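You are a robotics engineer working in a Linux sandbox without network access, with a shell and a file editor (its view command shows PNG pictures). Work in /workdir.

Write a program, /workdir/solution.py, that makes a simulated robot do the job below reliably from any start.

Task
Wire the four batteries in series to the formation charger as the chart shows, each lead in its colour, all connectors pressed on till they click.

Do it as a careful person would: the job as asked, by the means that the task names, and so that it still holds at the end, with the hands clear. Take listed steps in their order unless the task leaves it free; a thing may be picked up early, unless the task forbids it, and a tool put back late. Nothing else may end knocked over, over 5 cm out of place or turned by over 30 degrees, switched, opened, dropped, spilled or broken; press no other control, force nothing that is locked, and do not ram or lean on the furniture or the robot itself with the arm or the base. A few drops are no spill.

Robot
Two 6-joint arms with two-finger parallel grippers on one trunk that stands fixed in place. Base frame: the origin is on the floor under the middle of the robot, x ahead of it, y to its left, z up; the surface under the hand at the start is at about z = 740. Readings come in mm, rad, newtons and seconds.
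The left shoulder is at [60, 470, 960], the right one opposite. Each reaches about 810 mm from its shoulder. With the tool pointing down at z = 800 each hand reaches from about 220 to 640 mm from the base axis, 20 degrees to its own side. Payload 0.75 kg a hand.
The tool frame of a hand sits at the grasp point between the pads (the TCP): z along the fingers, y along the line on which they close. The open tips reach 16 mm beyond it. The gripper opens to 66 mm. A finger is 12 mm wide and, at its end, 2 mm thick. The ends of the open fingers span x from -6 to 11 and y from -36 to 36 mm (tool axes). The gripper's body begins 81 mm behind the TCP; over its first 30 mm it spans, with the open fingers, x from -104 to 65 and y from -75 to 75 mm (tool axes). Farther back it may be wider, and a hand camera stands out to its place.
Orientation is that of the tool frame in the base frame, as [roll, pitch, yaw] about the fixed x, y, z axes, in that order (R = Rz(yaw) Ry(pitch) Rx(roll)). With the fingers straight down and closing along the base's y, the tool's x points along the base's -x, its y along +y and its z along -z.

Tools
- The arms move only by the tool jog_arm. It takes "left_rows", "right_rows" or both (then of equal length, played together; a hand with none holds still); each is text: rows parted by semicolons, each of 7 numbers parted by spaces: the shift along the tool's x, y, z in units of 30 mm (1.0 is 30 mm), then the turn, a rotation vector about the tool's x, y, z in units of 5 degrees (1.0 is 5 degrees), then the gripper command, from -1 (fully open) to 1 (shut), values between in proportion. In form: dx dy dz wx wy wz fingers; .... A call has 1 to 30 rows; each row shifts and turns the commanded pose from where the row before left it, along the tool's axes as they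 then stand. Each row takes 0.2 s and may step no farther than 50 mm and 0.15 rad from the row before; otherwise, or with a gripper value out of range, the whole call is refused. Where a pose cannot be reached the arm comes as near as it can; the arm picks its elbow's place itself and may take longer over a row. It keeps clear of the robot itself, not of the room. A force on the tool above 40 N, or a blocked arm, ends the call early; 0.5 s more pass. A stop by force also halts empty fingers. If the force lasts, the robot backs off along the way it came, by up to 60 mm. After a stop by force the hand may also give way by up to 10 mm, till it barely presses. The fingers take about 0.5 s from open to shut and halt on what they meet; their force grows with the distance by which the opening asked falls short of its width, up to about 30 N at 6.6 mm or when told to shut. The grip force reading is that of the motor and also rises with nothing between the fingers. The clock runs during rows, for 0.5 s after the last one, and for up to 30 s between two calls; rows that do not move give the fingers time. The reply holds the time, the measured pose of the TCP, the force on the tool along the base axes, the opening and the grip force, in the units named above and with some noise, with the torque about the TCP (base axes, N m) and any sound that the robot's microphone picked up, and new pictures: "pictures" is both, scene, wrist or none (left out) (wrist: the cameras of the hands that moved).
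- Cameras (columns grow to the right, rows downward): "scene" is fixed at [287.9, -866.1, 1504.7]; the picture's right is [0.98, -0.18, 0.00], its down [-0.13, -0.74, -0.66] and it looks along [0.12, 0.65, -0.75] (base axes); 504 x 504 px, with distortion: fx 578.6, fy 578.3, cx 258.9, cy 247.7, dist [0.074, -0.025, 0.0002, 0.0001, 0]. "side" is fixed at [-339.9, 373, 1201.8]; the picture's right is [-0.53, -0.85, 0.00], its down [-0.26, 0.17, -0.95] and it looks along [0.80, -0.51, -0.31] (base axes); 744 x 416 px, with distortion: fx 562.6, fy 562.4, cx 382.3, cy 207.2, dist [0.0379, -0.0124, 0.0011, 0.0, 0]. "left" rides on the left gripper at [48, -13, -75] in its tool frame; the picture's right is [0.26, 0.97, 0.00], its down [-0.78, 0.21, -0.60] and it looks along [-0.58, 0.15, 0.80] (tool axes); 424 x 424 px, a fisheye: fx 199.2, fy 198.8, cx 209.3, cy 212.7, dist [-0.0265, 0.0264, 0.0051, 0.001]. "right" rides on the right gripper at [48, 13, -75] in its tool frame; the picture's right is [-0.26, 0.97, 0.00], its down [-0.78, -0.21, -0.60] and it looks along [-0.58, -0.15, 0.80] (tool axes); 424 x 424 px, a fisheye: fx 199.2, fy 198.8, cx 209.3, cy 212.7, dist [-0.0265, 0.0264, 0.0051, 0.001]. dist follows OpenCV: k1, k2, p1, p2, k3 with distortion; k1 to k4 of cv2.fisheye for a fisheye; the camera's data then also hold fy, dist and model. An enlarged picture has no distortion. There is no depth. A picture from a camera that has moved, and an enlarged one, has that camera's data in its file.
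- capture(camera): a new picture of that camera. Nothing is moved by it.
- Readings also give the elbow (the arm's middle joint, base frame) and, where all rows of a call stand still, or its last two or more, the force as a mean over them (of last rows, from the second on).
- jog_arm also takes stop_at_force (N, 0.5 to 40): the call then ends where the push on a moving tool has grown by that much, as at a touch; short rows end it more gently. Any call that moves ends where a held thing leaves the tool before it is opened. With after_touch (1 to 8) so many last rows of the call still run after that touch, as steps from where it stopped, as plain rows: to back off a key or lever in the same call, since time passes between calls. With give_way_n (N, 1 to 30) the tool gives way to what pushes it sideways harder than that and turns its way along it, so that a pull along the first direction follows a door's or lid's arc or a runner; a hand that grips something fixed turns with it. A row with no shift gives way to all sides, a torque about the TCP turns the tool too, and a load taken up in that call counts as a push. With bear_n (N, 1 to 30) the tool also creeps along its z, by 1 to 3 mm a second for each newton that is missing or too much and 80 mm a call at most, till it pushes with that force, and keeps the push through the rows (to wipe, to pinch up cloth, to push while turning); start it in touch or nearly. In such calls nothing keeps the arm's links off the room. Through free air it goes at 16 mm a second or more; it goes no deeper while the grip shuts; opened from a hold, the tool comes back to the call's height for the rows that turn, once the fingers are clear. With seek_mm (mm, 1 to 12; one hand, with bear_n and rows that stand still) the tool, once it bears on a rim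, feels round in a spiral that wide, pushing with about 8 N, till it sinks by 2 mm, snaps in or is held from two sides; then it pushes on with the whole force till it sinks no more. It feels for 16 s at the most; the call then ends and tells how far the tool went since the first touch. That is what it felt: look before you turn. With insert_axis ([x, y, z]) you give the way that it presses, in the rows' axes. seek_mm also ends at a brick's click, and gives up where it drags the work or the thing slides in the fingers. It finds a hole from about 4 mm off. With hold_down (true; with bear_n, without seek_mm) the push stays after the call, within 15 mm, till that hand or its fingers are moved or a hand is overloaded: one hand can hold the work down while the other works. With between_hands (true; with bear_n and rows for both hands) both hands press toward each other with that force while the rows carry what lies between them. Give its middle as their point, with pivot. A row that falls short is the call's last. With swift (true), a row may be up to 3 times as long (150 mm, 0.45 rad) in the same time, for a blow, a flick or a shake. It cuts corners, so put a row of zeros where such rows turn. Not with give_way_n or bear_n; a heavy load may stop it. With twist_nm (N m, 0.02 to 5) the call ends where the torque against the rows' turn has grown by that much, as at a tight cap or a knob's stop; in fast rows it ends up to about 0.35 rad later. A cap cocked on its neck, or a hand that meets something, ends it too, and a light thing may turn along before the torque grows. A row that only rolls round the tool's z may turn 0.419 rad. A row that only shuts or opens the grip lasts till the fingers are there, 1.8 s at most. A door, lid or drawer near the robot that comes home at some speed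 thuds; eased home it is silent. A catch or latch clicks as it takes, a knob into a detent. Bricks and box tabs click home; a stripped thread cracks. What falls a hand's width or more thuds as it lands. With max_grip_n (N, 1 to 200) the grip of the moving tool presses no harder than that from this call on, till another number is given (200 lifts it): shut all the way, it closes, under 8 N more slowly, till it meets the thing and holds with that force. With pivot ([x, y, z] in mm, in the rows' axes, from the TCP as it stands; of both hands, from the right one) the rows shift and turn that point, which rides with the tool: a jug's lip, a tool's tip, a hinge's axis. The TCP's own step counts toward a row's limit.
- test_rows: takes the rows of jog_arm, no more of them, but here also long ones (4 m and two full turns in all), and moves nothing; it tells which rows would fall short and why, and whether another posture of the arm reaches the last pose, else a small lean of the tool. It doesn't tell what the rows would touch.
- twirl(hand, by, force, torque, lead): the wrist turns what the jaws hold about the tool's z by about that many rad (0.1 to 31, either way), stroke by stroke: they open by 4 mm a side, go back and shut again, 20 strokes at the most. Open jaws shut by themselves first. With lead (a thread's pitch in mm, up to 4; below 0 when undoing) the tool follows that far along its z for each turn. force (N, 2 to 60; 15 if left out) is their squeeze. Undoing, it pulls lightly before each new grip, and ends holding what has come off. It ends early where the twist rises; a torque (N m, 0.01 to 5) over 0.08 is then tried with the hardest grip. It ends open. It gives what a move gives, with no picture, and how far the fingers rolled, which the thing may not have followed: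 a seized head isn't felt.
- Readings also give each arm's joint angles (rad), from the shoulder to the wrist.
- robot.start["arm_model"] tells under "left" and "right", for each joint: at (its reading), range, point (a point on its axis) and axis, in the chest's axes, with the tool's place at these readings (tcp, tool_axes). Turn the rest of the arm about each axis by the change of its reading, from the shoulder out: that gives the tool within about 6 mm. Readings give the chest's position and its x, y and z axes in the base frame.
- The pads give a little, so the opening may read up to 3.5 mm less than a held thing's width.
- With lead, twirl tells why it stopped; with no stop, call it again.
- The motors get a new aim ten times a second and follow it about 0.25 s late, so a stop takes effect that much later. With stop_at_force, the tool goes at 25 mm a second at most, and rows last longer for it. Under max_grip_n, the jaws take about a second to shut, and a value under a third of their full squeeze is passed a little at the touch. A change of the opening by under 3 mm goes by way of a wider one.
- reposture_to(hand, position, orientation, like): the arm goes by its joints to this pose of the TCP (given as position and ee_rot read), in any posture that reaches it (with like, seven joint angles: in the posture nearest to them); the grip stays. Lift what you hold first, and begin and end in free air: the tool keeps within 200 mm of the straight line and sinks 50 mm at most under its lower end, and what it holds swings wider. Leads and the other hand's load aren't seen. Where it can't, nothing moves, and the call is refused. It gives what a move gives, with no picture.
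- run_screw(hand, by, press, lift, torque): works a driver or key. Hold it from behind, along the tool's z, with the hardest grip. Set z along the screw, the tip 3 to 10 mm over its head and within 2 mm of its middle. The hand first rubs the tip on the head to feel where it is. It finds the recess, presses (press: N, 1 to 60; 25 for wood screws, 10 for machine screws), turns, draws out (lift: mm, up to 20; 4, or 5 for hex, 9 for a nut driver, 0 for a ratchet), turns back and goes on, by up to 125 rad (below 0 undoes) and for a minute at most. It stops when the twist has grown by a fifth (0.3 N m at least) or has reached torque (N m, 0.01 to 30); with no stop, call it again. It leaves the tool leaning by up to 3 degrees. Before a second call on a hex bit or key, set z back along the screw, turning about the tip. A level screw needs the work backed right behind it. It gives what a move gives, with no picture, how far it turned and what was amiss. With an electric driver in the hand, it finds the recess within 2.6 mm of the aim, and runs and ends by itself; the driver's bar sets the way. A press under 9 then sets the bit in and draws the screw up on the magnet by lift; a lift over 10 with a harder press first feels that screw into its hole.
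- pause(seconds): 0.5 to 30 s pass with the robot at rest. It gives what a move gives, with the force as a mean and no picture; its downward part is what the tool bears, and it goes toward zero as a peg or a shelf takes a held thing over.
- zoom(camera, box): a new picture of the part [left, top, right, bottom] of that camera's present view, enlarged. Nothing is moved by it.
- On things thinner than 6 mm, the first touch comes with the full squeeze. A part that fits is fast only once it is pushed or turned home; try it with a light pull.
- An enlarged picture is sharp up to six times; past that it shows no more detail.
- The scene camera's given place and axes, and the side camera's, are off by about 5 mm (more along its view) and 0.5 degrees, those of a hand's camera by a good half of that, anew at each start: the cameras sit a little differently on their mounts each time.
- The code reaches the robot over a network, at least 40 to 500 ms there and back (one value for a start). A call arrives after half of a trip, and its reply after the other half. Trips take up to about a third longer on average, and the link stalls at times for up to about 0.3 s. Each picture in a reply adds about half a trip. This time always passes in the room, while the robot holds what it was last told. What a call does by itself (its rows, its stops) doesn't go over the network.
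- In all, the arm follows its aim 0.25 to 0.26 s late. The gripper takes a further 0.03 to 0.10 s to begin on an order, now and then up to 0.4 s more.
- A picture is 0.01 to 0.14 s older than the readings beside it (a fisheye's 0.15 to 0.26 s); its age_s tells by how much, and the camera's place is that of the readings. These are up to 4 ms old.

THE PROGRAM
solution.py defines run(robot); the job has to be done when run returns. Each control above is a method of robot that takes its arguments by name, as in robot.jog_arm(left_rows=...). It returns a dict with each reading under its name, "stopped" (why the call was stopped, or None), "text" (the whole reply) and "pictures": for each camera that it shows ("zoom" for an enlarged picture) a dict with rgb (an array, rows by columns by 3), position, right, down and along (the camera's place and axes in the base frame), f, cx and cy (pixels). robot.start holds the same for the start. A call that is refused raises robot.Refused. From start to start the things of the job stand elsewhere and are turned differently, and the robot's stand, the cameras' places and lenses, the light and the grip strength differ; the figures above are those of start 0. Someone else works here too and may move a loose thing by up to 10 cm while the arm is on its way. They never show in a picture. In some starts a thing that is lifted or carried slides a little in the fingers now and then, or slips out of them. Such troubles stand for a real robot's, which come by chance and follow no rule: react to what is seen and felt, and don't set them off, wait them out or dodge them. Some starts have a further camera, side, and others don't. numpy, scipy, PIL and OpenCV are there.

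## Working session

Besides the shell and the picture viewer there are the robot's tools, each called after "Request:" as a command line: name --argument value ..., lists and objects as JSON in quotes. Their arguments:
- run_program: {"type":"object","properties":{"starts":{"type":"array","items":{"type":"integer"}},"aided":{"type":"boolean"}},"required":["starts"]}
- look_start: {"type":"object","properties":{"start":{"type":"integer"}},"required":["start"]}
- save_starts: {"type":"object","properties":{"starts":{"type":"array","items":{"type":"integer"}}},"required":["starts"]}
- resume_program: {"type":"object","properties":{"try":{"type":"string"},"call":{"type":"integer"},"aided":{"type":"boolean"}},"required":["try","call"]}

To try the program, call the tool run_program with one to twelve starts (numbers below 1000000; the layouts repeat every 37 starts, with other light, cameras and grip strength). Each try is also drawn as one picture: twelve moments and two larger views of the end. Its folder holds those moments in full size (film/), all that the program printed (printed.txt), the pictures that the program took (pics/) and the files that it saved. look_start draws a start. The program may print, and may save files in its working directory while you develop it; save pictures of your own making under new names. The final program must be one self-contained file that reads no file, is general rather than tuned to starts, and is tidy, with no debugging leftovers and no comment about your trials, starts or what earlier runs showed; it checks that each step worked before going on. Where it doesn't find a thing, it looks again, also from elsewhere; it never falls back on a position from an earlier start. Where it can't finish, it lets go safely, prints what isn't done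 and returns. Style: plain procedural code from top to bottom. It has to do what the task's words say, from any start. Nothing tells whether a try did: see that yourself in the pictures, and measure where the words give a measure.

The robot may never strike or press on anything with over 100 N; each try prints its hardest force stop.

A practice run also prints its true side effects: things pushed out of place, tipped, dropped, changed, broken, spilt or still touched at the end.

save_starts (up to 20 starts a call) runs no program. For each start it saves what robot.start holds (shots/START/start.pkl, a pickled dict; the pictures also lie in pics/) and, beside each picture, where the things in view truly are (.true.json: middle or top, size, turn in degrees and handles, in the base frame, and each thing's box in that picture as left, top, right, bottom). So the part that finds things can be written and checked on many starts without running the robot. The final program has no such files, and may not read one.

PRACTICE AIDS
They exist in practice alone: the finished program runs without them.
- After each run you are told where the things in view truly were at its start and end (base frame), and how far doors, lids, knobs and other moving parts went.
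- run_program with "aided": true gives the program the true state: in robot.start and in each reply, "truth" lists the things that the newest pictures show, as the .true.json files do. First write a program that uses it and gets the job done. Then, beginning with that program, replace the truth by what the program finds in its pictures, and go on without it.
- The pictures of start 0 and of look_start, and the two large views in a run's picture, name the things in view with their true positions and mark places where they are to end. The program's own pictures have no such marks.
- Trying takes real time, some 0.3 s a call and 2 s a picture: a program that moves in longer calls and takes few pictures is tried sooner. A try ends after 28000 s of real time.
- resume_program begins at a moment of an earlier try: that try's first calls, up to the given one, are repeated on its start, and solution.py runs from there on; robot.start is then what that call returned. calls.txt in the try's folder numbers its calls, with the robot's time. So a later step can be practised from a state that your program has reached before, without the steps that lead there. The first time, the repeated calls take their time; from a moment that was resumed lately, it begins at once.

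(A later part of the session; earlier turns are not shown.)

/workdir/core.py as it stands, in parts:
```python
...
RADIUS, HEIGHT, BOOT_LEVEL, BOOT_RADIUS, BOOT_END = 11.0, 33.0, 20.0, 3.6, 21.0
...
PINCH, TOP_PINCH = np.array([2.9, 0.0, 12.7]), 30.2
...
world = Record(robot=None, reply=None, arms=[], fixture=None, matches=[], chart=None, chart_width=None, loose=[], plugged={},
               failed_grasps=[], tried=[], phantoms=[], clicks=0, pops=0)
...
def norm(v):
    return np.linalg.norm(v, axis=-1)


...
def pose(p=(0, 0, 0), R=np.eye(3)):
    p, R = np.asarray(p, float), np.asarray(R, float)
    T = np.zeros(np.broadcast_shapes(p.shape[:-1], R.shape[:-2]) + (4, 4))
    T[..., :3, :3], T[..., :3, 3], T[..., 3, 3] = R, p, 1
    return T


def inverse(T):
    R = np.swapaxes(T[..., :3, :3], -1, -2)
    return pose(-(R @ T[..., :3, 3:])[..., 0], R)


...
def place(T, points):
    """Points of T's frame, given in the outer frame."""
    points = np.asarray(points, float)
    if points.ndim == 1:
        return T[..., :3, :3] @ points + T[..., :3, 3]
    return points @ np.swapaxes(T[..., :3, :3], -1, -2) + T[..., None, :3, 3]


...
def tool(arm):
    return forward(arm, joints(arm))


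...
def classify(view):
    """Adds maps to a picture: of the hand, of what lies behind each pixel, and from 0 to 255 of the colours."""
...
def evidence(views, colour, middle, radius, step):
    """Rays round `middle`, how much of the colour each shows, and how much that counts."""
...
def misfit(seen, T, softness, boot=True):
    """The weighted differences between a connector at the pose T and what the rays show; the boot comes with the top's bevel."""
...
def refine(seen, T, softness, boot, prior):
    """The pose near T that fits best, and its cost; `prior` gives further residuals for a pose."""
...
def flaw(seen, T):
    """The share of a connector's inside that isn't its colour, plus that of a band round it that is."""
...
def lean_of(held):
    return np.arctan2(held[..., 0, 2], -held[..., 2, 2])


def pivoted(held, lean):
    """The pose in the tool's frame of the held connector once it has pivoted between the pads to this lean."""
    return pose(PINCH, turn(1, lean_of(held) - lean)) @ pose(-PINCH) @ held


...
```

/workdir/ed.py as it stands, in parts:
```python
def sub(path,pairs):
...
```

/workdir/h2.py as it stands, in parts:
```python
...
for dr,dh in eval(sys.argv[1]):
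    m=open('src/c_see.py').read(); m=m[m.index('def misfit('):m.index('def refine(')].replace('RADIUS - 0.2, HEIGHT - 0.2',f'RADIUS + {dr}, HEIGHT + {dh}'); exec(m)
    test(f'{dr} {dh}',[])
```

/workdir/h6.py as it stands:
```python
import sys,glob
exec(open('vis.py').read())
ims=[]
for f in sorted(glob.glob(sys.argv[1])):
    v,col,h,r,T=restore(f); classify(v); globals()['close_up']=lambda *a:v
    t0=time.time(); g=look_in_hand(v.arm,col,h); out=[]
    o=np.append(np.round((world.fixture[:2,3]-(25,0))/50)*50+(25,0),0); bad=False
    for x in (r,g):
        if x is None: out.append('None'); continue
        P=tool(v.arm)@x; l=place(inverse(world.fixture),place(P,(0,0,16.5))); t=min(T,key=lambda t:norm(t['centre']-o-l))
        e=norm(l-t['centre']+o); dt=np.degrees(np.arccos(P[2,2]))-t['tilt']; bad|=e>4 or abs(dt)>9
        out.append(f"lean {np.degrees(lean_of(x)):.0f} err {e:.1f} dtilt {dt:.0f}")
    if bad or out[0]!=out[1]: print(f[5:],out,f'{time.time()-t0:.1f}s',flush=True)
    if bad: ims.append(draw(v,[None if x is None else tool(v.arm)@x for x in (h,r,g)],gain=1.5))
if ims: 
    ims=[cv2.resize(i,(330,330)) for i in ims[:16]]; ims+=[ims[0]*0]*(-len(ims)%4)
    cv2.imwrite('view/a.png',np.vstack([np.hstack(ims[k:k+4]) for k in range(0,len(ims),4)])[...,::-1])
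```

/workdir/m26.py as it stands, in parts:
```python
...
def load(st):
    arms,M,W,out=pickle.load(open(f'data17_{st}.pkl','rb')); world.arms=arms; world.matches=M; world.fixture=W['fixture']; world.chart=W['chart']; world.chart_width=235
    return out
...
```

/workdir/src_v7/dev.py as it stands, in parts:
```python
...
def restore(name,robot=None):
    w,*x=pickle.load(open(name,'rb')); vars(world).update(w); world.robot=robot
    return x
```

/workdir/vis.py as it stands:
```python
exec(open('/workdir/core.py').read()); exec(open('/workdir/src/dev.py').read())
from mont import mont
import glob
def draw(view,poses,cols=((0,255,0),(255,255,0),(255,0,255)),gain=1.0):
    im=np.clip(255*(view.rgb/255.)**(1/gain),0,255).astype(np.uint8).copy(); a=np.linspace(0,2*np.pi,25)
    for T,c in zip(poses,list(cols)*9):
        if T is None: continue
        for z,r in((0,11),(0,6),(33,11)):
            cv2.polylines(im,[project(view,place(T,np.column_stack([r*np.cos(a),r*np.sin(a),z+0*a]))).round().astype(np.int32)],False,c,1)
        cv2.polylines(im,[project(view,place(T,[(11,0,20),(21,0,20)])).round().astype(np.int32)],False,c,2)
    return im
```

```bash
cd /workdir && cat > h7.py <<'EOF'
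import sys,glob
exec(open('vis.py').read())
for f in sys.argv[1:]:
    f=glob.glob(f)[0]
    v,col,held,r,TT=restore(f); classify(v); arm=v.arm; colour=col; view=v
    now = tool(arm)
    middle = place(now @ held, (0, 0, HEIGHT / 2))
    rough, seen = evidence([view], colour, middle, 34, 1.5), evidence([view], colour, middle, 30, 0.7)
    pinch = (0, 0, (PINCH - held[:3, 3]) @ held[:3, 2])
    def prior(T):
        local = inverse(now) @ T
        slid = place(local, pinch) - place(held, pinch)
        spin = Rotation.from_matrix(held[:3, :3].T @ local[:3, :3]).as_rotvec()
        beyond = max(abs(place(inverse(local), PINCH)[2] - HEIGHT / 2) - HEIGHT / 2 + 1, 0)
        return np.concatenate([[3 * slid[1], 150 * local[1, 2], 4 * beyond], 2 * np.arctan(slid[::2] / 2), np.arctan(spin / 0.15)])
    starts = [now @ held]
    for swings in np.array_split(np.arange(-3.0, 3.1, 0.15), 11):
        group = [now @ pivoted(held, lean_of(held) + swing) @ pose((0, 0, slide)) for swing in swings for slide in (-8, -4, 0, 4, 8)]
        starts.append(min(group, key=lambda T: np.sum(misfit(rough, T, 1.5) ** 2) + np.sum(prior(T) ** 2)))
    fits=sorted((refine(seen, refine(rough, start, 1.2, True, prior)[0], 0.4, True, prior) for start in starts), key=lambda fit: fit[1])
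    o=np.append(np.round((world.fixture[:2,3]-(25,0))/50)*50+(25,0),0)
    print(f,col,'expected lean',np.degrees(lean_of(held)).round())
    for P,c in fits[:6]:
        x=inverse(now)@P; l=place(inverse(world.fixture),place(P,(0,0,16.5))); t=min(TT,key=lambda t:norm(t['centre']-o-l))
        print(f"   lean {np.degrees(lean_of(x)):.0f} cost {c:.1f} flaw {flaw(seen,P):.2f} err {norm(l-t['centre']+o):.1f} dtilt {np.degrees(np.arccos(P[2,2]))-t['tilt']:.0f} pinch level {place(inverse(x),PINCH)[2]:.1f}")
EOF
OMP_NUM_THREADS=1 python3 h7.py 'runs/031_start196/0830_hand.pkl' 'runs/031_start200/0318_hand.pkl' 'runs/031_start200/0325_hand.pkl' 'runs/028_start159/0449_hand.pkl' 'runs/028_start159/0451_hand.pkl' 'runs/028_start167/0487_hand.pkl'
```

```text
runs/031_start196/0830_hand.pkl black expected lean 44.0
   lean 137 cost 19.4 flaw 0.06 err 2.2 dtilt 0 pinch level 23.6
   lean 137 cost 19.5 flaw 0.06 err 2.2 dtilt 0 pinch level 23.6
   lean 137 cost 19.5 flaw 0.06 err 2.2 dtilt 0 pinch level 23.6
   lean 175 cost 25.5 flaw 0.03 err 7.1 dtilt 38 pinch level 28.9
   lean -10 cost 25.6 flaw 0.05 err 4.4 dtilt -37 pinch level 5.9
   lean -10 cost 25.6 flaw 0.05 err 4.4 dtilt -37 pinch level 5.9
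runs/031_start200/0318_hand.pkl red expected lean 37.0
   lean 135 cost 39.1 flaw 0.05 err 2.4 dtilt 7 pinch level 10.3
   lean 132 cost 44.7 flaw 0.06 err 1.6 dtilt 4 pinch level 10.7
   lean 132 cost 44.7 flaw 0.06 err 1.6 dtilt 4 pinch level 10.7
   lean 112 cost 46.1 flaw 0.10 err 0.6 dtilt -16 pinch level 10.3
   lean 101 cost 48.6 flaw 0.11 err 1.7 dtilt -27 pinch level 9.2
   lean 68 cost 54.4 flaw 0.10 err 0.7 dtilt -60 pinch level 12.5
runs/031_start200/0325_hand.pkl red expected lean 37.0
   lean 134 cost 41.1 flaw 0.06 err 2.4 dtilt 7 pinch level 10.2
   lean 131 cost 47.1 flaw 0.06 err 1.4 dtilt 4 pinch level 10.7
   lean 131 cost 47.1 flaw 0.06 err 1.4 dtilt 4 pinch level 10.7
   lean 114 cost 49.1 flaw 0.08 err 0.9 dtilt -13 pinch level 10.3
   lean 100 cost 52.6 flaw 0.13 err 2.0 dtilt -27 pinch level 9.2
   lean 67 cost 54.8 flaw 0.11 err 0.9 dtilt -60 pinch level 12.3
runs/028_start159/0449_hand.pkl black expected lean 72.0
   lean -25 cost 122.5 flaw 0.35 err 13.7 dtilt 39 pinch level 1.0
   lean 72 cost 125.0 flaw 0.31 err 3.9 dtilt 10 pinch level 4.7
   lean 72 cost 125.0 flaw 0.31 err 3.9 dtilt 10 pinch level 4.7
   lean 72 cost 125.0 flaw 0.31 err 3.9 dtilt 10 pinch level 4.7
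   lean 112 cost 129.7 flaw 0.38 err 9.4 dtilt 48 pinch level 14.4
   lean 112 cost 129.7 flaw 0.38 err 9.3 dtilt 48 pinch level 14.2
runs/028_start159/0451_hand.pkl black expected lean 72.0
   lean -24 cost 122.7 flaw 0.36 err 13.8 dtilt 39 pinch level 1.1
   lean 74 cost 125.2 flaw 0.32 err 4.2 dtilt 11 pinch level 5.0
   lean 74 cost 125.2 flaw 0.32 err 4.2 dtilt 11 pinch level 5.0
   lean 74 cost 125.2 flaw 0.32 err 4.2 dtilt 11 pinch level 5.0
   lean 76 cost 125.8 flaw 0.32 err 4.4 dtilt 13 pinch level 5.4
   lean 112 cost 130.2 flaw 0.38 err 9.6 dtilt 48 pinch level 14.1
runs/028_start167/0487_hand.pkl black expected lean -0.0
   lean -111 cost 47.6 flaw 0.12 err 3.4 dtilt 88 pinch level 10.9
   lean -111 cost 47.6 flaw 0.12 err 3.4 dtilt 88 pinch level 10.9
   lean 67 cost 50.7 flaw 0.13 err 1.5 dtilt 1 pinch level 19.9
   lean 67 cost 50.7 flaw 0.13 err 1.5 dtilt 1 pinch level 19.9
   lean 67 cost 50.7 flaw 0.13 err 1.5 dtilt 1 pinch level 20.0
   lean -8 cost 60.9 flaw 0.36 err 1.1 dtilt -14 pinch level 14.1
```

```bash
cd /workdir && ls shots | wc -l; ls shots/0 shots/0/pics; python3 - <<'EOF'
import json,glob
f=glob.glob('shots/0/pics/*scene.true.json')[0]
print(json.dumps(json.load(open(f)))[:1500])
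EOF
```

```text
40
shots/0:
pics
start.pkl

shots/0/pics:
000_left.json
000_left.png
000_left.true.json
000_right.json
000_right.png
000_right.true.json
000_scene.json
000_scene.png
000_scene.true.json
000_side.json
000_side.png
000_side.true.json
{"time_s": 0.0, "things": [{"name": "red lead", "centre": [507.0, 180.0, 768.0], "corners": [[532.0, 71.0, 760.0], [532.0, 71.0, 760.0], [467.0, 260.0, 763.0], [446.0, 248.0, 760.0]], "top_z": 776.0}, {"name": "red connector", "centre": [438.0, 232.0, 756.0], "size": [22.0, 22.0, 33.0], "yaw": 63.0, "tilt": 0, "foot_top_z": [740.0, 773.0]}, {"name": "red connector", "centre": [540.0, 55.0, 756.0], "size": [22.0, 22.0, 33.0], "yaw": 117.0, "tilt": 0, "foot_top_z": [740.0, 773.0], "box": [301, 130, 311, 150]}, {"name": "black lead", "centre": [363.0, -355.0, 749.0], "corners": [[285.0, -409.0, 760.0], [461.0, -375.0, 760.0], [461.0, -375.0, 760.0], [314.0, -350.0, 745.0]], "top_z": 761.0, "box": [207, 303, 316, 350]}, {"name": "black connector", "centre": [274.0, -423.0, 756.0], "size": [22.0, 22.0, 33.0], "yaw": 53.0, "tilt": 0, "foot_top_z": [740.0, 773.0], "box": [192, 348, 209, 375]}, {"name": "black connector", "centre": [479.0, -379.0, 756.0], "size": [22.0, 22.0, 33.0], "yaw": 169.0, "tilt": 0, "foot_top_z": [740.0, 773.0], "box": [316, 306, 337, 329]}, {"name": "black lead", "centre": [379.0, -419.0, 749.0], "corners": [[277.0, -462.0, 760.0], [488.0, -413.0, 760.0], [488.0, -407.0, 761.0], [275.0, -458.0, 761.0]], "top_z": 761.0, "box": [202, 329, 341, 383]}, {"name": "black connector", "centre": [284.0, -479.0, 756.0], "size": [22.0, 22.0, 33.0], "yaw": 112.0, "tilt": 0, "foot_top_z": [740.0, 773.0], "box": [202, 382, 220, 408]}, {"name": "black connector", "centre": 
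```

```bash
cd /workdir && python3 - <<'EOF'
from ed import sub
sub('src/c_see.py',[("""        return np.concatenate([[3 * slid[1], 150 * local[1, 2], 4 * beyond], 2 * np.arctan(slid[::2] / 2), np.arctan(spin / 0.15)])
""","""        pads = [3 * slid[1], 150 * local[1, 2], 4 * beyond]
        return np.concatenate([pads, 2 * np.arctan(slid[::2] / 2), np.arctan(spin / 0.15), 1.4 * spin])
""")])
EOF
./build.sh
(OMP_NUM_THREADS=1 python3 h6.py 'runs/028_start*/*_hand.pkl' > h6a.txt 2>&1 &
OMP_NUM_THREADS=1 python3 h6.py 'runs/031_start*/*_hand.pkl' > h6b.txt 2>&1; wait) ; sleep 1; cat h6a.txt h6b.txt; ls runs/028_start*/*_hand.pkl runs/031_start*/*_hand.pkl | wc -l
```

```text
028_start151/0300_hand.pkl ['lean 9 err 1.6 dtilt -0', 'lean 9 err 1.5 dtilt -0'] 3.2s
028_start153/0638_hand.pkl ['lean 54 err 6.1 dtilt -13', 'lean 57 err 4.7 dtilt -10'] 4.6s
028_start159/0447_hand.pkl ['lean 72 err 3.5 dtilt 11', 'lean 72 err 3.5 dtilt 11'] 3.5s
028_start159/0449_hand.pkl ['lean 72 err 3.9 dtilt 10', 'lean 72 err 3.9 dtilt 10'] 3.0s
028_start159/0451_hand.pkl ['lean 74 err 4.1 dtilt 12', 'lean 74 err 4.2 dtilt 12'] 3.0s
028_start167/0487_hand.pkl ['lean -8 err 1.2 dtilt -14', 'lean 66 err 1.5 dtilt 1'] 2.3s
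028_start167/0498_hand.pkl ['lean 5 err 1.9 dtilt -45', 'lean 57 err 1.2 dtilt -1'] 2.5s
028_start167/0510_hand.pkl ['lean 59 err 1.8 dtilt 1', 'lean 58 err 1.7 dtilt 0'] 2.5s
028_start167/0602_hand.pkl ['lean -74 err 1.7 dtilt 6', 'lean -74 err 1.6 dtilt 6'] 2.7s
028_start175/0162_hand.pkl ['lean 48 err 9.8 dtilt -6', 'lean 51 err 3.0 dtilt -3'] 3.2s
028_start175/0164_hand.pkl ['lean 47 err 9.4 dtilt -6', 'lean 51 err 2.3 dtilt -3'] 2.7s
028_start175/0166_hand.pkl ['lean 46 err 9.7 dtilt -7', 'lean 51 err 2.7 dtilt -2'] 3.6s
028_start175/0168_hand.pkl ['lean 47 err 9.9 dtilt -7', 'lean 51 err 2.6 dtilt -3'] 2.7s
028_start175/0837_hand.pkl ['lean -99 err 2.3 dtilt 16', 'lean -97 err 2.3 dtilt 14'] 2.3s
028_start175/0839_hand.pkl ['lean -100 err 1.5 dtilt 17', 'lean -100 err 1.5 dtilt 17'] 2.0s
028_start175/0841_hand.pkl ['lean -100 err 2.4 dtilt 17', 'lean -100 err 2.4 dtilt 17'] 1.9s
028_start175/0843_hand.pkl ['lean -98 err 1.9 dtilt 15', 'lean -98 err 1.9 dtilt 15'] 3.1s
028_start183/0228_hand.pkl ['lean -73 err 0.7 dtilt 2', 'lean -72 err 0.7 dtilt 2'] 1.8s
031_start189/0210_hand.pkl ['lean -83 err 2.5 dtilt -11', 'lean -83 err 2.5 dtilt -11'] 2.8s
031_start189/0217_hand.pkl ['lean -80 err 2.2 dtilt -12', 'lean -80 err 2.2 dtilt -13'] 2.7s
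031_start189/0443_hand.pkl ['lean -40 err 1.2 dtilt -12', 'lean -40 err 1.2 dtilt -13'] 2.1s
031_start196/0538_hand.pkl ['lean -0 err 4.5 dtilt -3', 'lean -0 err 4.5 dtilt -3'] 2.4s
031_start196/0706_hand.pkl ['lean -13 err 6.4 dtilt -13', 'lean -13 err 6.4 dtilt -13'] 3.6s
031_start196/0716_hand.pkl ['lean -36 err 1.2 dtilt -4', 'lean -36 err 1.2 dtilt -5'] 2.3s
031_start196/0830_hand.pkl ['lean -10 err 4.4 dtilt -37', 'lean 137 err 2.2 dtilt 0'] 2.0s
031_start196/0841_hand.pkl ['lean -26 err 1.5 dtilt -87', 'lean -25 err 1.5 dtilt -87'] 2.6s
031_start196/0851_hand.pkl ['lean -29 err 2.0 dtilt -125', 'lean -29 err 2.0 dtilt -125'] 2.7s
031_start197/0175_hand.pkl ['lean -76 err 9.2 dtilt -0', 'lean -76 err 9.2 dtilt -0'] 2.5s
031_start197/0430_hand.pkl ['lean 50 err 5.8 dtilt 4', 'lean 50 err 5.8 dtilt 4'] 2.8s
031_start198/0115_hand.pkl ['lean -17 err 4.3 dtilt -3', 'lean -17 err 4.2 dtilt -3'] 3.4s
031_start198/0125_hand.pkl ['lean -46 err 5.2 dtilt 2', 'lean -46 err 5.2 dtilt 2'] 2.2s
031_start200/0239_hand.pkl ['lean -23 err 2.7 dtilt -11', 'lean -23 err 2.7 dtilt -11'] 2.4s
031_start200/0318_hand.pkl ['lean 101 err 1.7 dtilt -27', 'lean 134 err 2.2 dtilt 6'] 2.8s
031_start200/0325_hand.pkl ['lean 114 err 0.9 dtilt -13', 'lean 130 err 1.1 dtilt 3'] 2.8s
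031_start200/0412_hand.pkl ['lean 62 err 9.6 dtilt 13', 'lean 62 err 9.7 dtilt 13'] 3.2s
031_start200/0425_hand.pkl ['lean 30 err 4.2 dtilt 2', 'lean 30 err 4.3 dtilt 2'] 3.8s
031_start200/0702_hand.pkl ['lean 77 err 6.3 dtilt 39', 'lean 74 err 7.1 dtilt 36'] 3.2s
031_start202/0326_hand.pkl ['lean -69 err 0.6 dtilt 3', 'lean -62 err 0.7 dtilt -3'] 2.0s
031_start204/0164_hand.pkl ['lean -82 err 4.2 dtilt 15', 'lean -82 err 4.2 dtilt 15'] 2.1s
031_start204/0498_hand.pkl ['lean -110 err 4.6 dtilt 44', 'lean -108 err 3.8 dtilt 41'] 2.5s
031_start215/0239_hand.pkl ['lean -73 err 1.0 dtilt 1', 'lean -73 err 1.1 dtilt 1'] 2.1s
031_start215/0453_hand.pkl ['lean -28 err 2.3 dtilt -2', 'lean -28 err 2.2 dtilt -2'] 1.8s
031_start215/0536_hand.pkl ['lean -59 err 1.1 dtilt 1', 'lean -59 err 1.1 dtilt 0'] 2.1s
031_start218/0263_hand.pkl ['lean -88 err 1.4 dtilt 11', 'lean -78 err 1.1 dtilt 2'] 2.2s
104
```

```bash
cd /workdir && python3 - <<'EOF'
import json,glob,cv2,numpy as np
ims=[]
for s in range(37):
    t=json.load(open(f'shots/{s}/pics/000_scene.true.json'))['things']
    names=set(x['name'] for x in t)
    if s==0: print(names)
    c=[x for x in t if 'chart' in x['name']]
    if s<3: print(c)
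EOF
ls runs/031_start189/pics | head -30
```

```text
{'blue connector', 'red lead', 'wiring chart', 'red connector', 'black lead', 'blue lead', 'black connector'}
[{'name': 'wiring chart', 'centre': [732.0, -81.0, 873.0], 'size': [420.0, 193.0, 265.0], 'yaw': -78.0, 'tilt': 0, 'foot_top_z': [740.0, 1005.0], 'box': [325, -11, 523, 271]}]
[]
[]
000_left.json
000_left.png
000_right.json
000_right.png
000_scene.json
000_scene.png
000_side.json
000_side.png
008_right.json
008_right.png
010_right.json
010_right.png
013_right.json
013_right.png
015_right.json
015_right.png
018_right.json
018_right.png
022_right.json
022_right.png
025_right.json
025_right.png
027_right.json
027_right.png
030_right.json
030_right.png
032_right.json
032_right.png
035_right.json
035_right.png
```

```bash
cd /workdir && python3 - <<'EOF'
import json,glob,cv2,numpy as np,os
ims=[];have=[]
for s in range(37):
    f=f'shots/{s}/pics/000_side.png'
    if os.path.exists(f):
        have.append(s)
print(have)
im=cv2.imread('shots/0/pics/000_side.png'); print(im.shape)
for s in have:
    im=cv2.imread(f'shots/{s}/pics/000_side.png')
    c=im[60:300,140:560].copy(); cv2.putText(c,str(s),(4,18),0,0.6,(0,0,255),2); ims.append(cv2.resize(c,(378,216)))
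ims+=[ims[0]*0]*(-len(ims)%5)
cv2.imwrite('view/a.png',np.vstack([np.hstack(ims[k:k+5]) for k in range(0,len(ims),5)]))
EOF
```

```text
[0, 1, 2, 3, 4, 5, 6, 7, 8, 9, 10, 11, 12, 13, 14, 15, 16, 17, 18, 19, 20, 21, 22, 23, 24, 25, 26, 27, 28, 29, 30, 31, 32, 33, 34, 35, 36]
(416, 744, 3)
```

View /workdir/view/a.png

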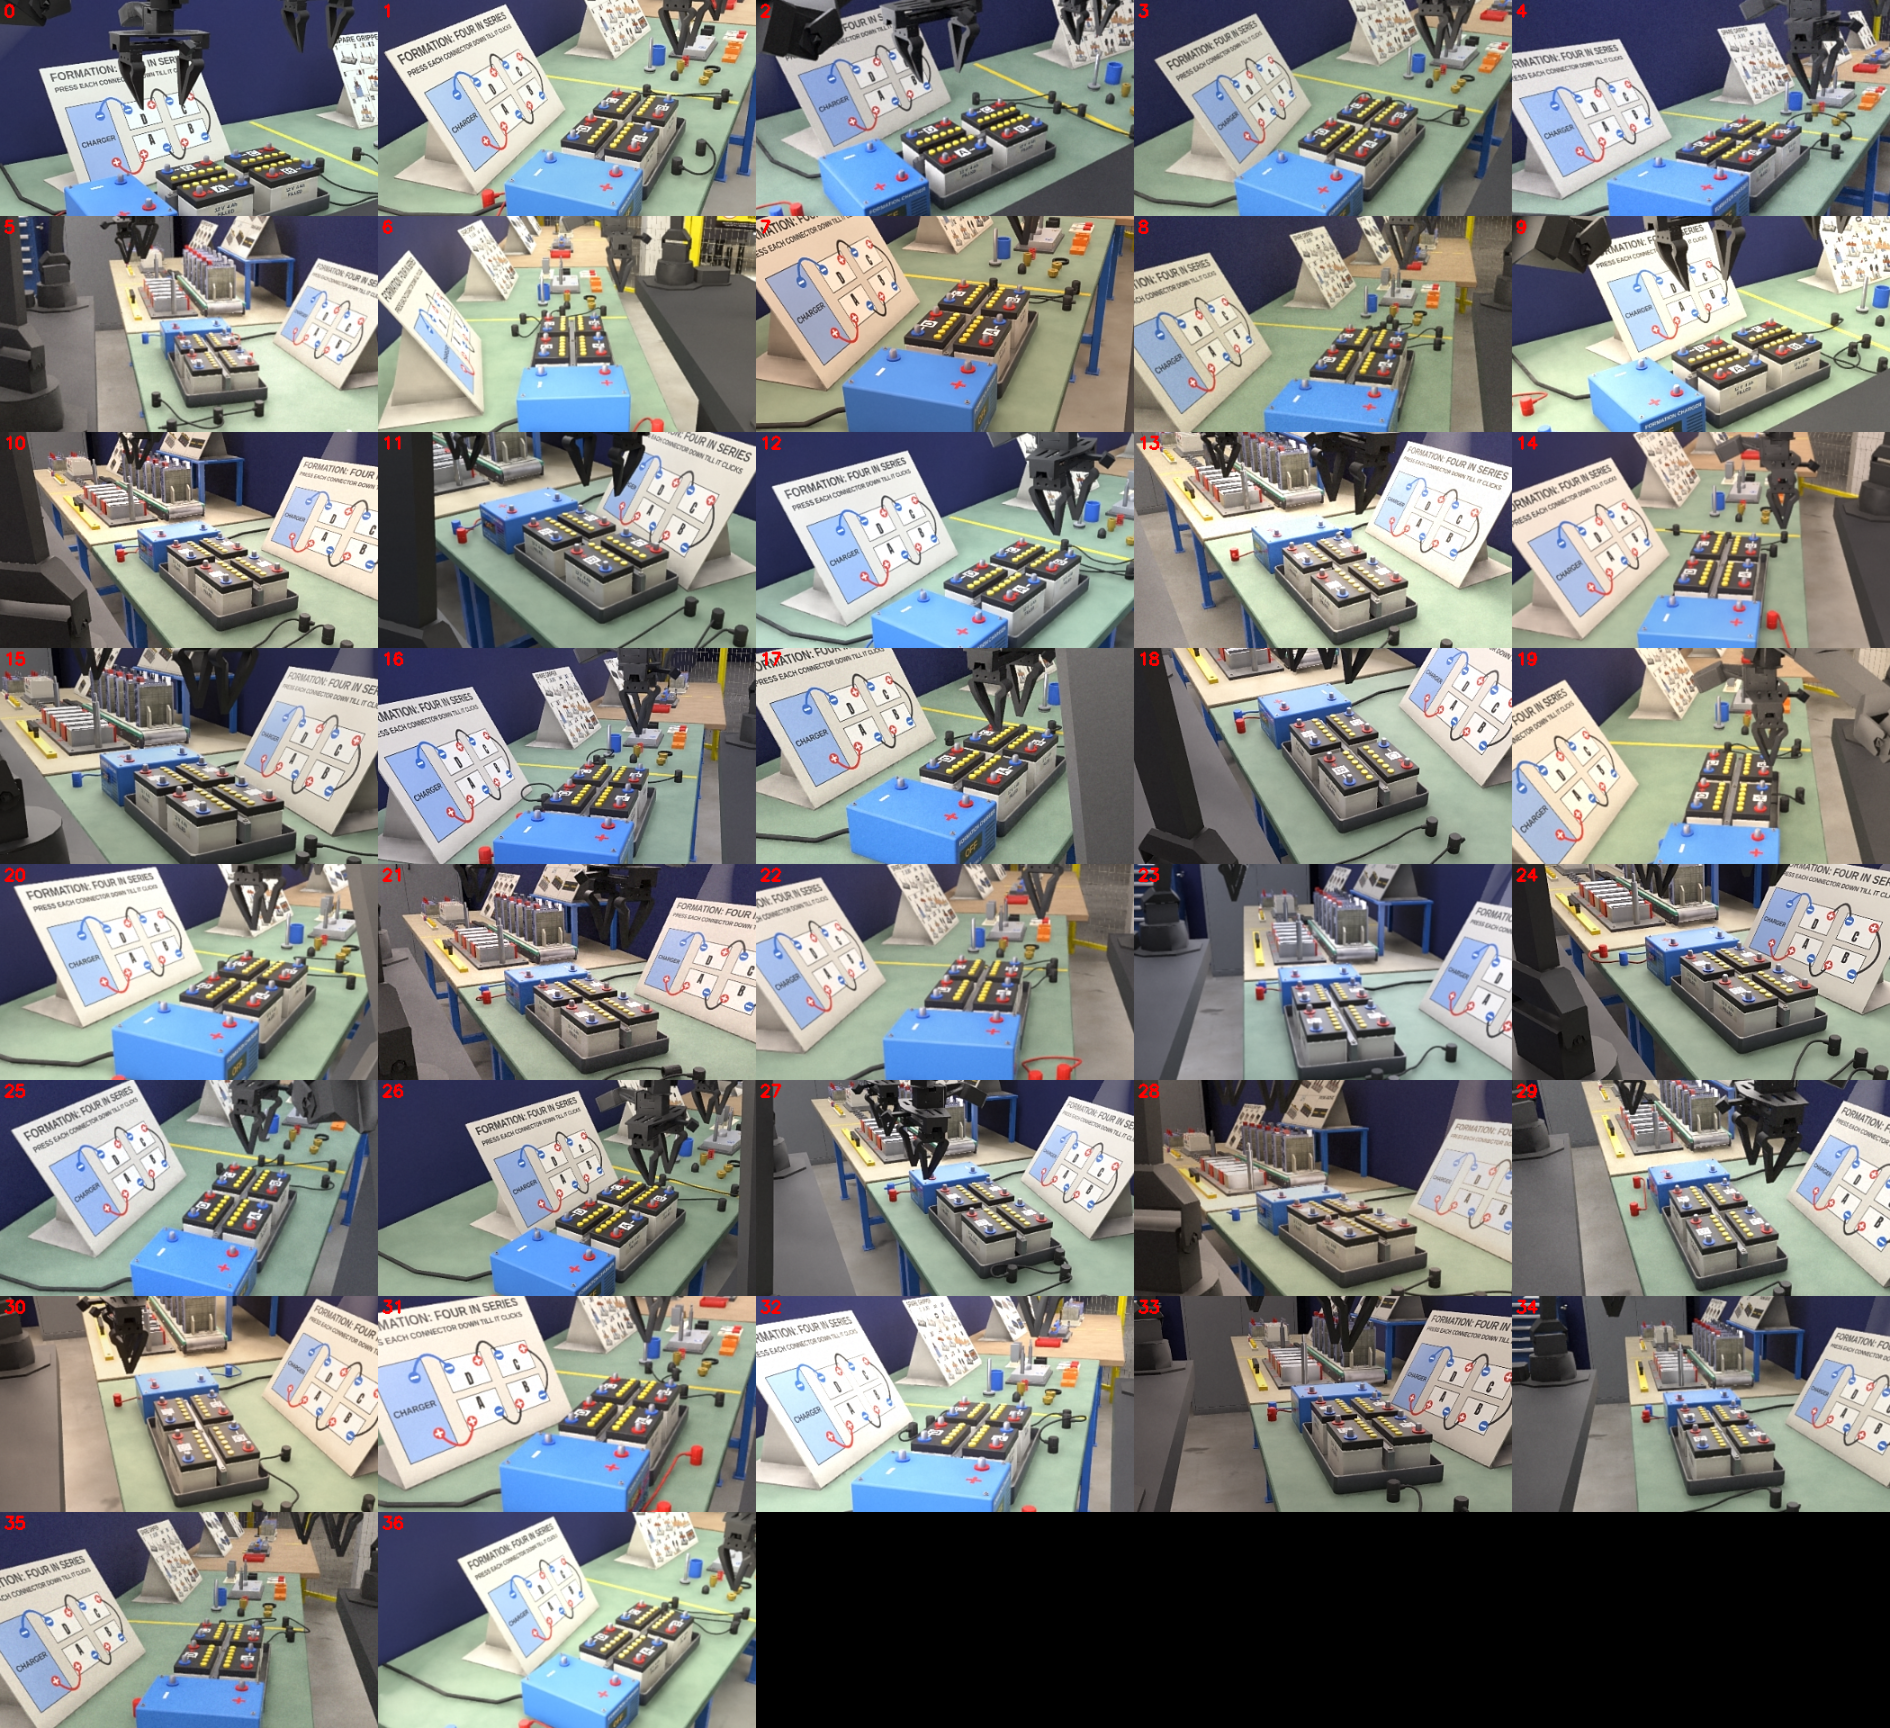

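```bash
cd /workdir && cp -r src src_v8 && for f in runs/02[0-9]_*/log.txt runs/03*_*/log.txt; do if grep -q Traceback $f; then echo $f $(grep -E "^[A-Za-z]*Error" $f | head -1); fi; done; echo; awk 'length>120 {c++} length>130 {d++} END {print c, d, NR}' core.py; python3 -m black --version; python3 -m autopep8 --version; python3 -m pycodestyle --version; python3 -m yapf --version
```

```text
runs/020_start14/log.txt AttributeError: 'NoneType' object has no attribute 'middle'
runs/020_start5/log.txt
runs/024_start37/log.txt TypeError: <lambda>() got an unexpected keyword argument 'vias'
runs/024_start38/log.txt TypeError: <lambda>() got an unexpected keyword argument 'vias'
runs/024_start40/log.txt TypeError: <lambda>() got an unexpected keyword argument 'vias'
runs/024_start41/log.txt TypeError: <lambda>() got an unexpected keyword argument 'vias'
runs/024_start42/log.txt ValueError: Non-positive determinant (left-handed or null coordinate frame) in rotation matrix 0: [[ 40189.39 -109863.51 -6974.83]
runs/024_start48/log.txt TypeError: <lambda>() got an unexpected keyword argument 'vias'
runs/024_start51/log.txt TypeError: <lambda>() got an unexpected keyword argument 'vias'
runs/024_start56/log.txt TypeError: <lambda>() got an unexpected keyword argument 'vias'
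runs/024_start64/log.txt TypeError: <lambda>() got an unexpected keyword argument 'vias'
runs/024_start67/log.txt TypeError: <lambda>() got an unexpected keyword argument 'vias'
runs/024_start70/log.txt TypeError: <lambda>() got an unexpected keyword argument 'vias'
runs/025_start53/log.txt TimeoutError
runs/025_start64/log.txt TimeoutError
runs/026_start38/log.txt TimeoutError
runs/026_start40/log.txt TimeoutError
runs/026_start41/log.txt TimeoutError
runs/026_start51/log.txt TimeoutError
runs/026_start53/log.txt TimeoutError
runs/026_start56/log.txt TimeoutError
runs/026_start64/log.txt TimeoutError
runs/026_start67/log.txt TimeoutError
runs/026_start70/log.txt TimeoutError
runs/027_start100/log.txt TimeoutError
runs/027_start101/log.txt TimeoutError
runs/027_start102/log.txt TimeoutError
runs/027_start103/log.txt TimeoutError
runs/027_start104/log.txt TimeoutError
runs/027_start105/log.txt TimeoutError
runs/027_start106/log.txt TimeoutError
runs/027_start107/log.txt TimeoutError
runs/027_start108/log.txt TimeoutError
runs/027_start109/log.txt TimeoutError
runs/027_start110/log.txt TimeoutError
runs/027_start112/log.txt TimeoutError
runs/028_start159/log.txt TimeoutError
runs/028_start175/log.txt TimeoutError
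runs/028_start181/log.txt TimeoutError
runs/031_start200/log.txt TimeoutError
123 62 1820
python3.13: No module named black
python3.13: No module named autopep8
python3.13: No module named pycodestyle
python3.13: No module named yapf
```

```bash
cd /workdir && for f in src/[a-z]_*.py; do awk -v f=$f 'length>120 {printf "%s:%d:%d\n", f, NR, length}' $f; done | awk -F: '{c[$1]++} END {for (k in c) print k, c[k]}'; cat ed.py; sed -n 1,60p fake.py
```

```text
src/c_see.py 31
src/e_act.py 23
src/d_plan.py 23
src/b_air.py 7
src/z_run.py 1
src/b_cal.py 8
src/a_base.py 14
src/f_job.py 17
def sub(path,pairs):
    s=open(path).read()
    for a,b in pairs:
        if isinstance(a,tuple):
            i=s.index(a[0]); j=s.index(a[1],i) if a[1] else len(s); s=s[:i]+b+s[j:]
        else:
            assert s.count(a)==1,(path,a,s.count(a)); s=s.replace(a,b)
    open(path,'w').write(s)
import sys,json,pickle,traceback
exec(open('core.py').read()); exec(open('src/z_run.py').read()); exec(open('src/dev.py').read())
def truth_of(s):
    T={}
    for f in('scene','left','right','side'):
        try: L=json.load(open(f'shots/{s}/pics/000_{f}.true.json'))['things']
        except: continue
        for t in L: T[(t['name'],tuple(t['centre']))]=t
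    return list(T.values())
FIXES=json.load(open('fixes.json'))
SIM=Record()
def setup(s,seed=0):
    start=pickle.load(open(f'shots/{s}/start.pkl','rb')); world.arms=[new_arm(h,start) for h in('left','right')]
    world.plugged={}; world.failed_grasps=[]; world.tried=[]; world.phantoms=[]; world.clicks=world.pops=0; world.loose=[]; world.reply={'time':0,'left_ft_force':[0,0,0],'right_ft_force':[0,0,0],'left_width':66,'right_width':66}
    for a in world.arms: a.read=a.aim=solve(a,pose(a.shoulder+(260,0,110),DOWN)); a.parked=True
    world.fixture=pose((*FIXES[str(s)],0)); T=truth_of(s); ch=([t for t in T if 'chart' in t['name']]+[dict(centre=world.fixture[:3,3]+(330,50,0),yaw=-90)])[0]
    world.chart=pose((*ch['centre'][:2],0),turn(2,np.radians(ch['yaw']+90)))@pose((-96,0,0)); world.chart_width=235
    SIM.rng=np.random.default_rng(seed+s); SIM.con=[]; SIM.held=None; SIM.gap=99
    L=[]
    for f in('scene','left','right','side'):
        try: A=json.load(open(f'shots/{s}/pics/000_{f}.true.json'))['things']
        except: continue
        for k,t in enumerate(A):
            P=A[k+1:k+3]
            if 'lead' in t['name'] and len(P)==2 and all('connector' in p['name'] for p in P) and P[0]['centre'] not in [l['centre'] for l in L]: L+=P
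    for t in L:
        R=turn(2,np.radians(t['yaw']))@turn(0,np.radians(t['tilt'])*SIM.rng.choice([-1,1]))
        P=pose(t['centre'],R)@pose((0,0,-16.5)); SIM.con.append(connector_at(P,t['name'].split()[0],flaw=.1,sureness=99,on=None))
    for k,c in enumerate(SIM.con): c.mate=SIM.con[k^1]
    for l in LINKS: l.spots=None; l.setbacks=l.clearings=0
def setp(c,P): c.pose=P; c.middle=place(P,(0,0,16.5))
FAULT=float(os.environ.get('FAULT',0))
def send(arm,aims,rest=1):
    arm.parked=False
    if len(aims):
        assert np.isfinite(aims).all()
        arm.aim=aims[-1]; arm.read=arm.aim-sag(arm,arm.aim)-arm.way*arm.play-arm.lead; world.reply['time']+=0.2*len(aims); SIM.path=np.array(aims)
    world.reply['time']+=.7+.2*rest
    if arm.opening==0 and SIM.held is None and not len(aims):
        c=min(SIM.con,key=lambda c:norm(c.middle-tool(arm)[:3,3])); SIM.held=c,inverse(tool(arm))@c.pose,arm; world.reply[arm.name+'_width']=21; c.on=None
    elif SIM.held and SIM.held[2] is arm:
        c,H,_=SIM.held; setp(c,tool(arm)@H)
        if arm.opening>0: SIM.held=None; world.reply[arm.name+'_width']=arm.opening
    return True
def resume(arm): arm.lead=np.zeros(6)
def observe(col):
    world.loose=[c for c in SIM.con if c.on is None]
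    for c in world.loose: c.partner=world.plugged[c.mate.on] if c.mate.on else c.mate
    return [c for c in world.loose if c.colour==col and SIM.rng.random()>=FAULT]
def examine(arm,c): make_way(arm); return SIM.rng.random()>=FAULT
def last_look(arm,c): return c.pose
def look_in_hand(arm,col,h):
    SIM.held=SIM.held[0],h,arm; return h
def check_posts(): pass
def pull_off(arm): world.pops+=1; return True
def lower_on_post(arm,post,heading,held):
    if SIM.rng.random()<FAULT: return None
    T=seat_pose(post,heading)@inverse(held); glide(arm,T); SIM.held[0].on=post; return T
def bear_down(*a): world.clicks+=SIM.rng.random()>=max(.3,2*FAULT)**(1 if FAULT or a[2]<25 else 9)
_lay=lay
```

```bash
cd /workdir && cp core.py core_v8.py && for f in src/[a-z]_*.py; do awk -v f=$f 'length>120 {printf "%s:%d:%s\n", substr(f,5,5), NR, $0}' $f; done | head -62
```

```text
a_bas:22:LINKS = [Record(colour=colour, posts=posts, outward=np.radians(outward), spots=None, setbacks=0, clearings=0) for colour, posts, outward in (
a_bas:31:NEIGHBOURS = [((-200, -900, 0), (500, -474, 775)), ((70, -900, 0), (500, -520, 870)), ((240, -1100, 0), (500, -595, 1010)),
a_bas:54:world = Record(robot=None, reply=None, arms=[], fixture=None, matches=[], chart=None, chart_width=None, loose=[], plugged={},
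a_bas:140:    lift = np.arctan2(norm(w[..., :2]), w[..., 2]) - np.arctan2(FOREARM * np.sin(elbow), upper + FOREARM * np.cos(elbow))
a_bas:204:        note(world.robot.reposture_to(hand=arm.name, position=reply[arm.name + '_position'], orientation=reply[arm.name + '_ee_rot'],
a_bas:211:    """Runs these rows and tells whether they all ran. A stop or a search leaves the commanded pose where the arm stands."""
a_bas:248:    length = np.maximum(np.maximum(norm(np.diff(T[:, :3, 3], axis=0)) / speed, spin / 0.13), abs(np.diff(path, axis=0)).max(1) / 0.15)
a_bas:274:    return solve(arm, pose(start[:3, 3] + part * (goal[:3, 3] - start[:3, 3]), start[:3, :3] @ Rotation.from_rotvec(part * spin).as_matrix()))
a_bas:285:    """A fine step to `goal`, exact for a point of the tool; the wrist spares the stickier joints a change of direction."""
a_bas:289:    error = weight * np.append(place(goal, point) - place(now, point), Rotation.from_matrix(goal[:3, :3] @ now[:3, :3].T).as_rotvec())
a_bas:293:    costs = [norm(J @ step - error) + 0.35 * norm(J[:3] * arm.play * (step * arm.way < -0.0003)).sum() for step in steps]
a_bas:302:    """Corrects what the friction has left of the way to `goal`, unless something resists; tells how far off a point of the tool still is."""
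a_bas:324:                  focal=np.array([picture['f'], picture.get('fy', picture['f'])]), middle=np.array([picture['cx'], picture['cy']]) - 0.5,
a_bas:361:    return local[..., :2] * (bent(view, np.arctan2(radius, local[..., 2])) / radius)[..., None] * view.focal + view.middle
b_air:8:    return np.column_stack([back + across * (front - back), side * (inner + outward * (outer - inner)), 16 - depth + margin * (depth == 0)])
b_air:15:    big_camera = [(x, y, z, radius) for x, z, radius in ((-108, -127, 29), (-78, -146, 25), (-50, -150, 23)) for y in (-10, 10)]
b_air:16:    return np.array(rail + roots + big_camera + [(54, 14 * arm.side, -83, 15), (0, 0, -135, 42), (0, 0, -185, 50)], float)
b_air:49:                distances.append(pillar_distance(local, x, y, *((14, POST_FOOT + 35) if name in world.plugged else (6, POST_TOP))))
b_air:53:        distances.append(np.maximum(box_distance(local, (0, -world.chart_width, 0), (210, world.chart_width, 1012)), -board))
b_air:100:        needed = np.minimum(room, np.minimum(gaps[0] + 0.3 * norm(tips - tips[0]), gaps[-1] + 0.3 * norm(tips - tips[-1])))
b_air:120:    heading, tilt, roll, distance = combinations(np.radians(np.arange(0, 360, 20)), np.radians([-40, -25, -12, 0, 15, 30, 45]),
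b_cal:25:    scale, angle, spot, cap = combinations(np.linspace(0.88, 1.12, 5), np.radians(np.arange(-24, 25, 3)), np.arange(len(uv)), [0, 6, 12, 18])
b_cal:40:            x = least_squares(lambda x: np.append(project(view, middle + place(nudge(x), caps[good] - middle)) - uv[partner[good]],
b_cal:73:    """Fits the joints' offsets, the cameras' mounts, the tray's place and the caps' seeming height to all marks seen so far."""
b_cal:84:        return np.concatenate([match.miss.ravel() / (0.65 if match.caps else 0.4) for match in world.matches] + [(x - prior) / spread])
b_cal:107:    for arm, x, y, heading, tilt in ((right, 440, -50, 0.0, 0.3), (right, 400, -100, 0.3, 0.5), (left, 400, -50, -0.6, 0.5), (right, 400, -150, 0.3, 0.1),
b_cal:108:                                     (left, 400, 60, -0.3, 0.1), (right, 450, -280, 0.3, 0.3), (left, 450, 200, -0.3, 0.3)):
b_cal:118:    """Postures that differ as much as they can, from which the hand's camera looks down on a spot of the tray's frame."""
b_cal:130:    """Calibrates an arm on the caps, then more finely on the posts; gives the pictures, or None if too few show the caps."""
c_see:14:                cv2.fillConvexPoly(hand, cv2.convexHull(np.clip(pixels(view, np.vstack(part)), -9000, 9000).round().astype(np.int32)), 255)
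c_see:17:        hand[(np.hypot(u - view.middle[0], v - view.middle[1]) > 1.02 * view.focal[0]) | (v > view.middle[1] + 0.7 * view.focal[1])] = 255
c_see:37:    glare = ramp(greenness / (tint[1] + 0.02), -0.06, -0.11) * ramp(tint[1], 0.85, 0.72) * (abs(tint[0] - tint[2]) < 0.15 * tint[1])
c_see:39:            'black': np.maximum(glare, ramp(np.maximum(g + 2.5 * np.clip(greenness, -0.06, 0.03), np.maximum(r, b) - 0.15), 0.72, 0.42)),
c_see:49:    parts = [cv2.remap(image, flat[None, k:k + 30000], None, cv2.INTER_LINEAR, borderValue=outside)[0] for k in range(0, len(flat), 30000)]
c_see:84:    score = np.where((pro >= 2) & (clear >= 1) & (contra <= 0.2 * pro), total / np.maximum(pro + contra, 1) + 0.2 * np.minimum(clear, 5), 0)
c_see:107:        parts.append(np.column_stack([np.broadcast_to(origin, points.shape), unit(points - origin), shown, weight])[visible & (weight > 0.05)])
c_see:111:            parts = parts[cylinder_outline(Record(origin=parts[:, :3], way=parts[:, 3:6]), other.middle, other.pose[:3, 2], RADIUS, HEIGHT) > 1.5]
c_see:129:    """The weighted differences between a connector at the pose T and what the rays show; the boot comes with the top's bevel."""
c_see:133:        outside = np.minimum(outside, cylinder_outline(seen, place(T, (BOOT_END - 5, 0, BOOT_LEVEL)), T[:3, 0], BOOT_RADIUS, 10))
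c_see:151:    lowest = place(T, (0, 0, HEIGHT / 2))[2] - HEIGHT / 2 * abs(T[2, 2]) - RADIUS * np.sqrt(max(1 - T[2, 2] ** 2, 0) + 1e-4)
c_see:156:    return Record(pose=T, middle=place(T, (0, 0, HEIGHT / 2)), colour=colour, post=post, partner=None, cable=None, clutter=None, **more)
c_see:177:    lying = [pose((*middle[:2], max(TABLE + RADIUS, middle[2] - 3)), turn(2, heading) @ turn(1, np.pi / 2)) for heading in np.radians([0, 45, 90, 135])]
c_see:187:        fits.append((cost + 20 * (hollowness(views, end, HEIGHT) - hollowness(views, end, 0) + (end[2, 2] < -0.7)), fit))
c_see:198:    return 4 * np.average(1 - seen.shown[inner], weights=seen.weight[inner]) + np.average(seen.shown[band], weights=seen.weight[band])
c_see:207:        weight = visible * np.minimum(1, (1.3 * view.focal[0] / distance) ** 2) * np.where(bare | (colour == 'red'), 1, doubt)
c_see:230:        root, heading, rise = combinations(np.argsort(ring_costs[first])[:8], np.radians(np.arange(0, 360, 20)), np.radians(np.arange(-60, 90, 20)))
c_see:235:                    + np.sin(bend)[:, None, None] * (np.cos(spin) * across + np.sin(spin) * np.cross(across, way))).reshape(-1, 3)
c_see:239:            costs = cost[parents] + np.repeat(1.6 * bend ** 2, len(way)) + cable_doubt(views, colour, points) + 0.2 * inside
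c_see:244:                total = cost + (0.25 * np.maximum(norm(course[:, -1, None] - rings[second]) - 4, 0) + ring_costs[second]).min(1)
c_see:256:    return ways + [[(members[0], other)] + rest for other in members[1:] for rest in pairings([m for m in members[1:] if m != other], singles)]
c_see:270:    cx, cy, angle = combinations(np.arange(120, 330, 4.0), np.arange(-150, 250, 10.0), np.radians(np.arange(-30, 31, 2)))
c_see:307:    points = points[(room_distance(points + 3 * UP, posts=False) > 8) & ((points[:, 2] < TABLE + HEIGHT / 2) | (gaps < 50))]
c_see:309:    found = [connector_at(pose(spot - HEIGHT / 2 * UP), colour, flaw=9.0) for spot in spot_connectors(views, colour, points)[:count + 4]]
c_see:318:            if fit.flaw < (1.6 if second_round else 3.0) and not refuted and all(norm(fit.middle - other.middle) > 18 for other in found):
c_see:325:    """Three enlarged pictures of a connector that show it from above and from its ends, if possible with bare table behind it."""
c_see:335:        worth = np.minimum(np.min([norm(sight - other) for other in used], axis=0), 0.85) + end_on if used else -sight[:, 2]
c_see:355:    return points[(pro >= len(views) / 2 + 0.5) & (contra == 0) & (points[:, 2] > TABLE + 1) & (fixture_distance(points) > 3)]
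c_see:382:        return np.append(1.5 * (place(T, (0, 0, HEIGHT / 2)) - connector.middle), 60 * Rotation.from_matrix((start @ T)[:3, :3]).as_rotvec())
c_see:409:        group = [now @ pivoted(held, lean_of(held) + swing) @ pose((0, 0, slide)) for swing in swings for slide in (-8, -4, 0, 4, 8)]
c_see:411:    T = min((refine(seen, refine(rough, start, 1.2, True, prior)[0], 0.4, True, prior) for start in starts), key=lambda fit: fit[1])[0]
d_pla:4:    """How far points, given in the tool's frame, are from the room that the fingers sweep as they shut on a connector."""
d_pla:27:    cost = shortfall(boot_gap(G), 4.0, 0.3) * np.where(level == TOP_PINCH, 0.3, 1) + 0.2 * np.minimum((level - 11) / 5, 1.8) ** 2
```

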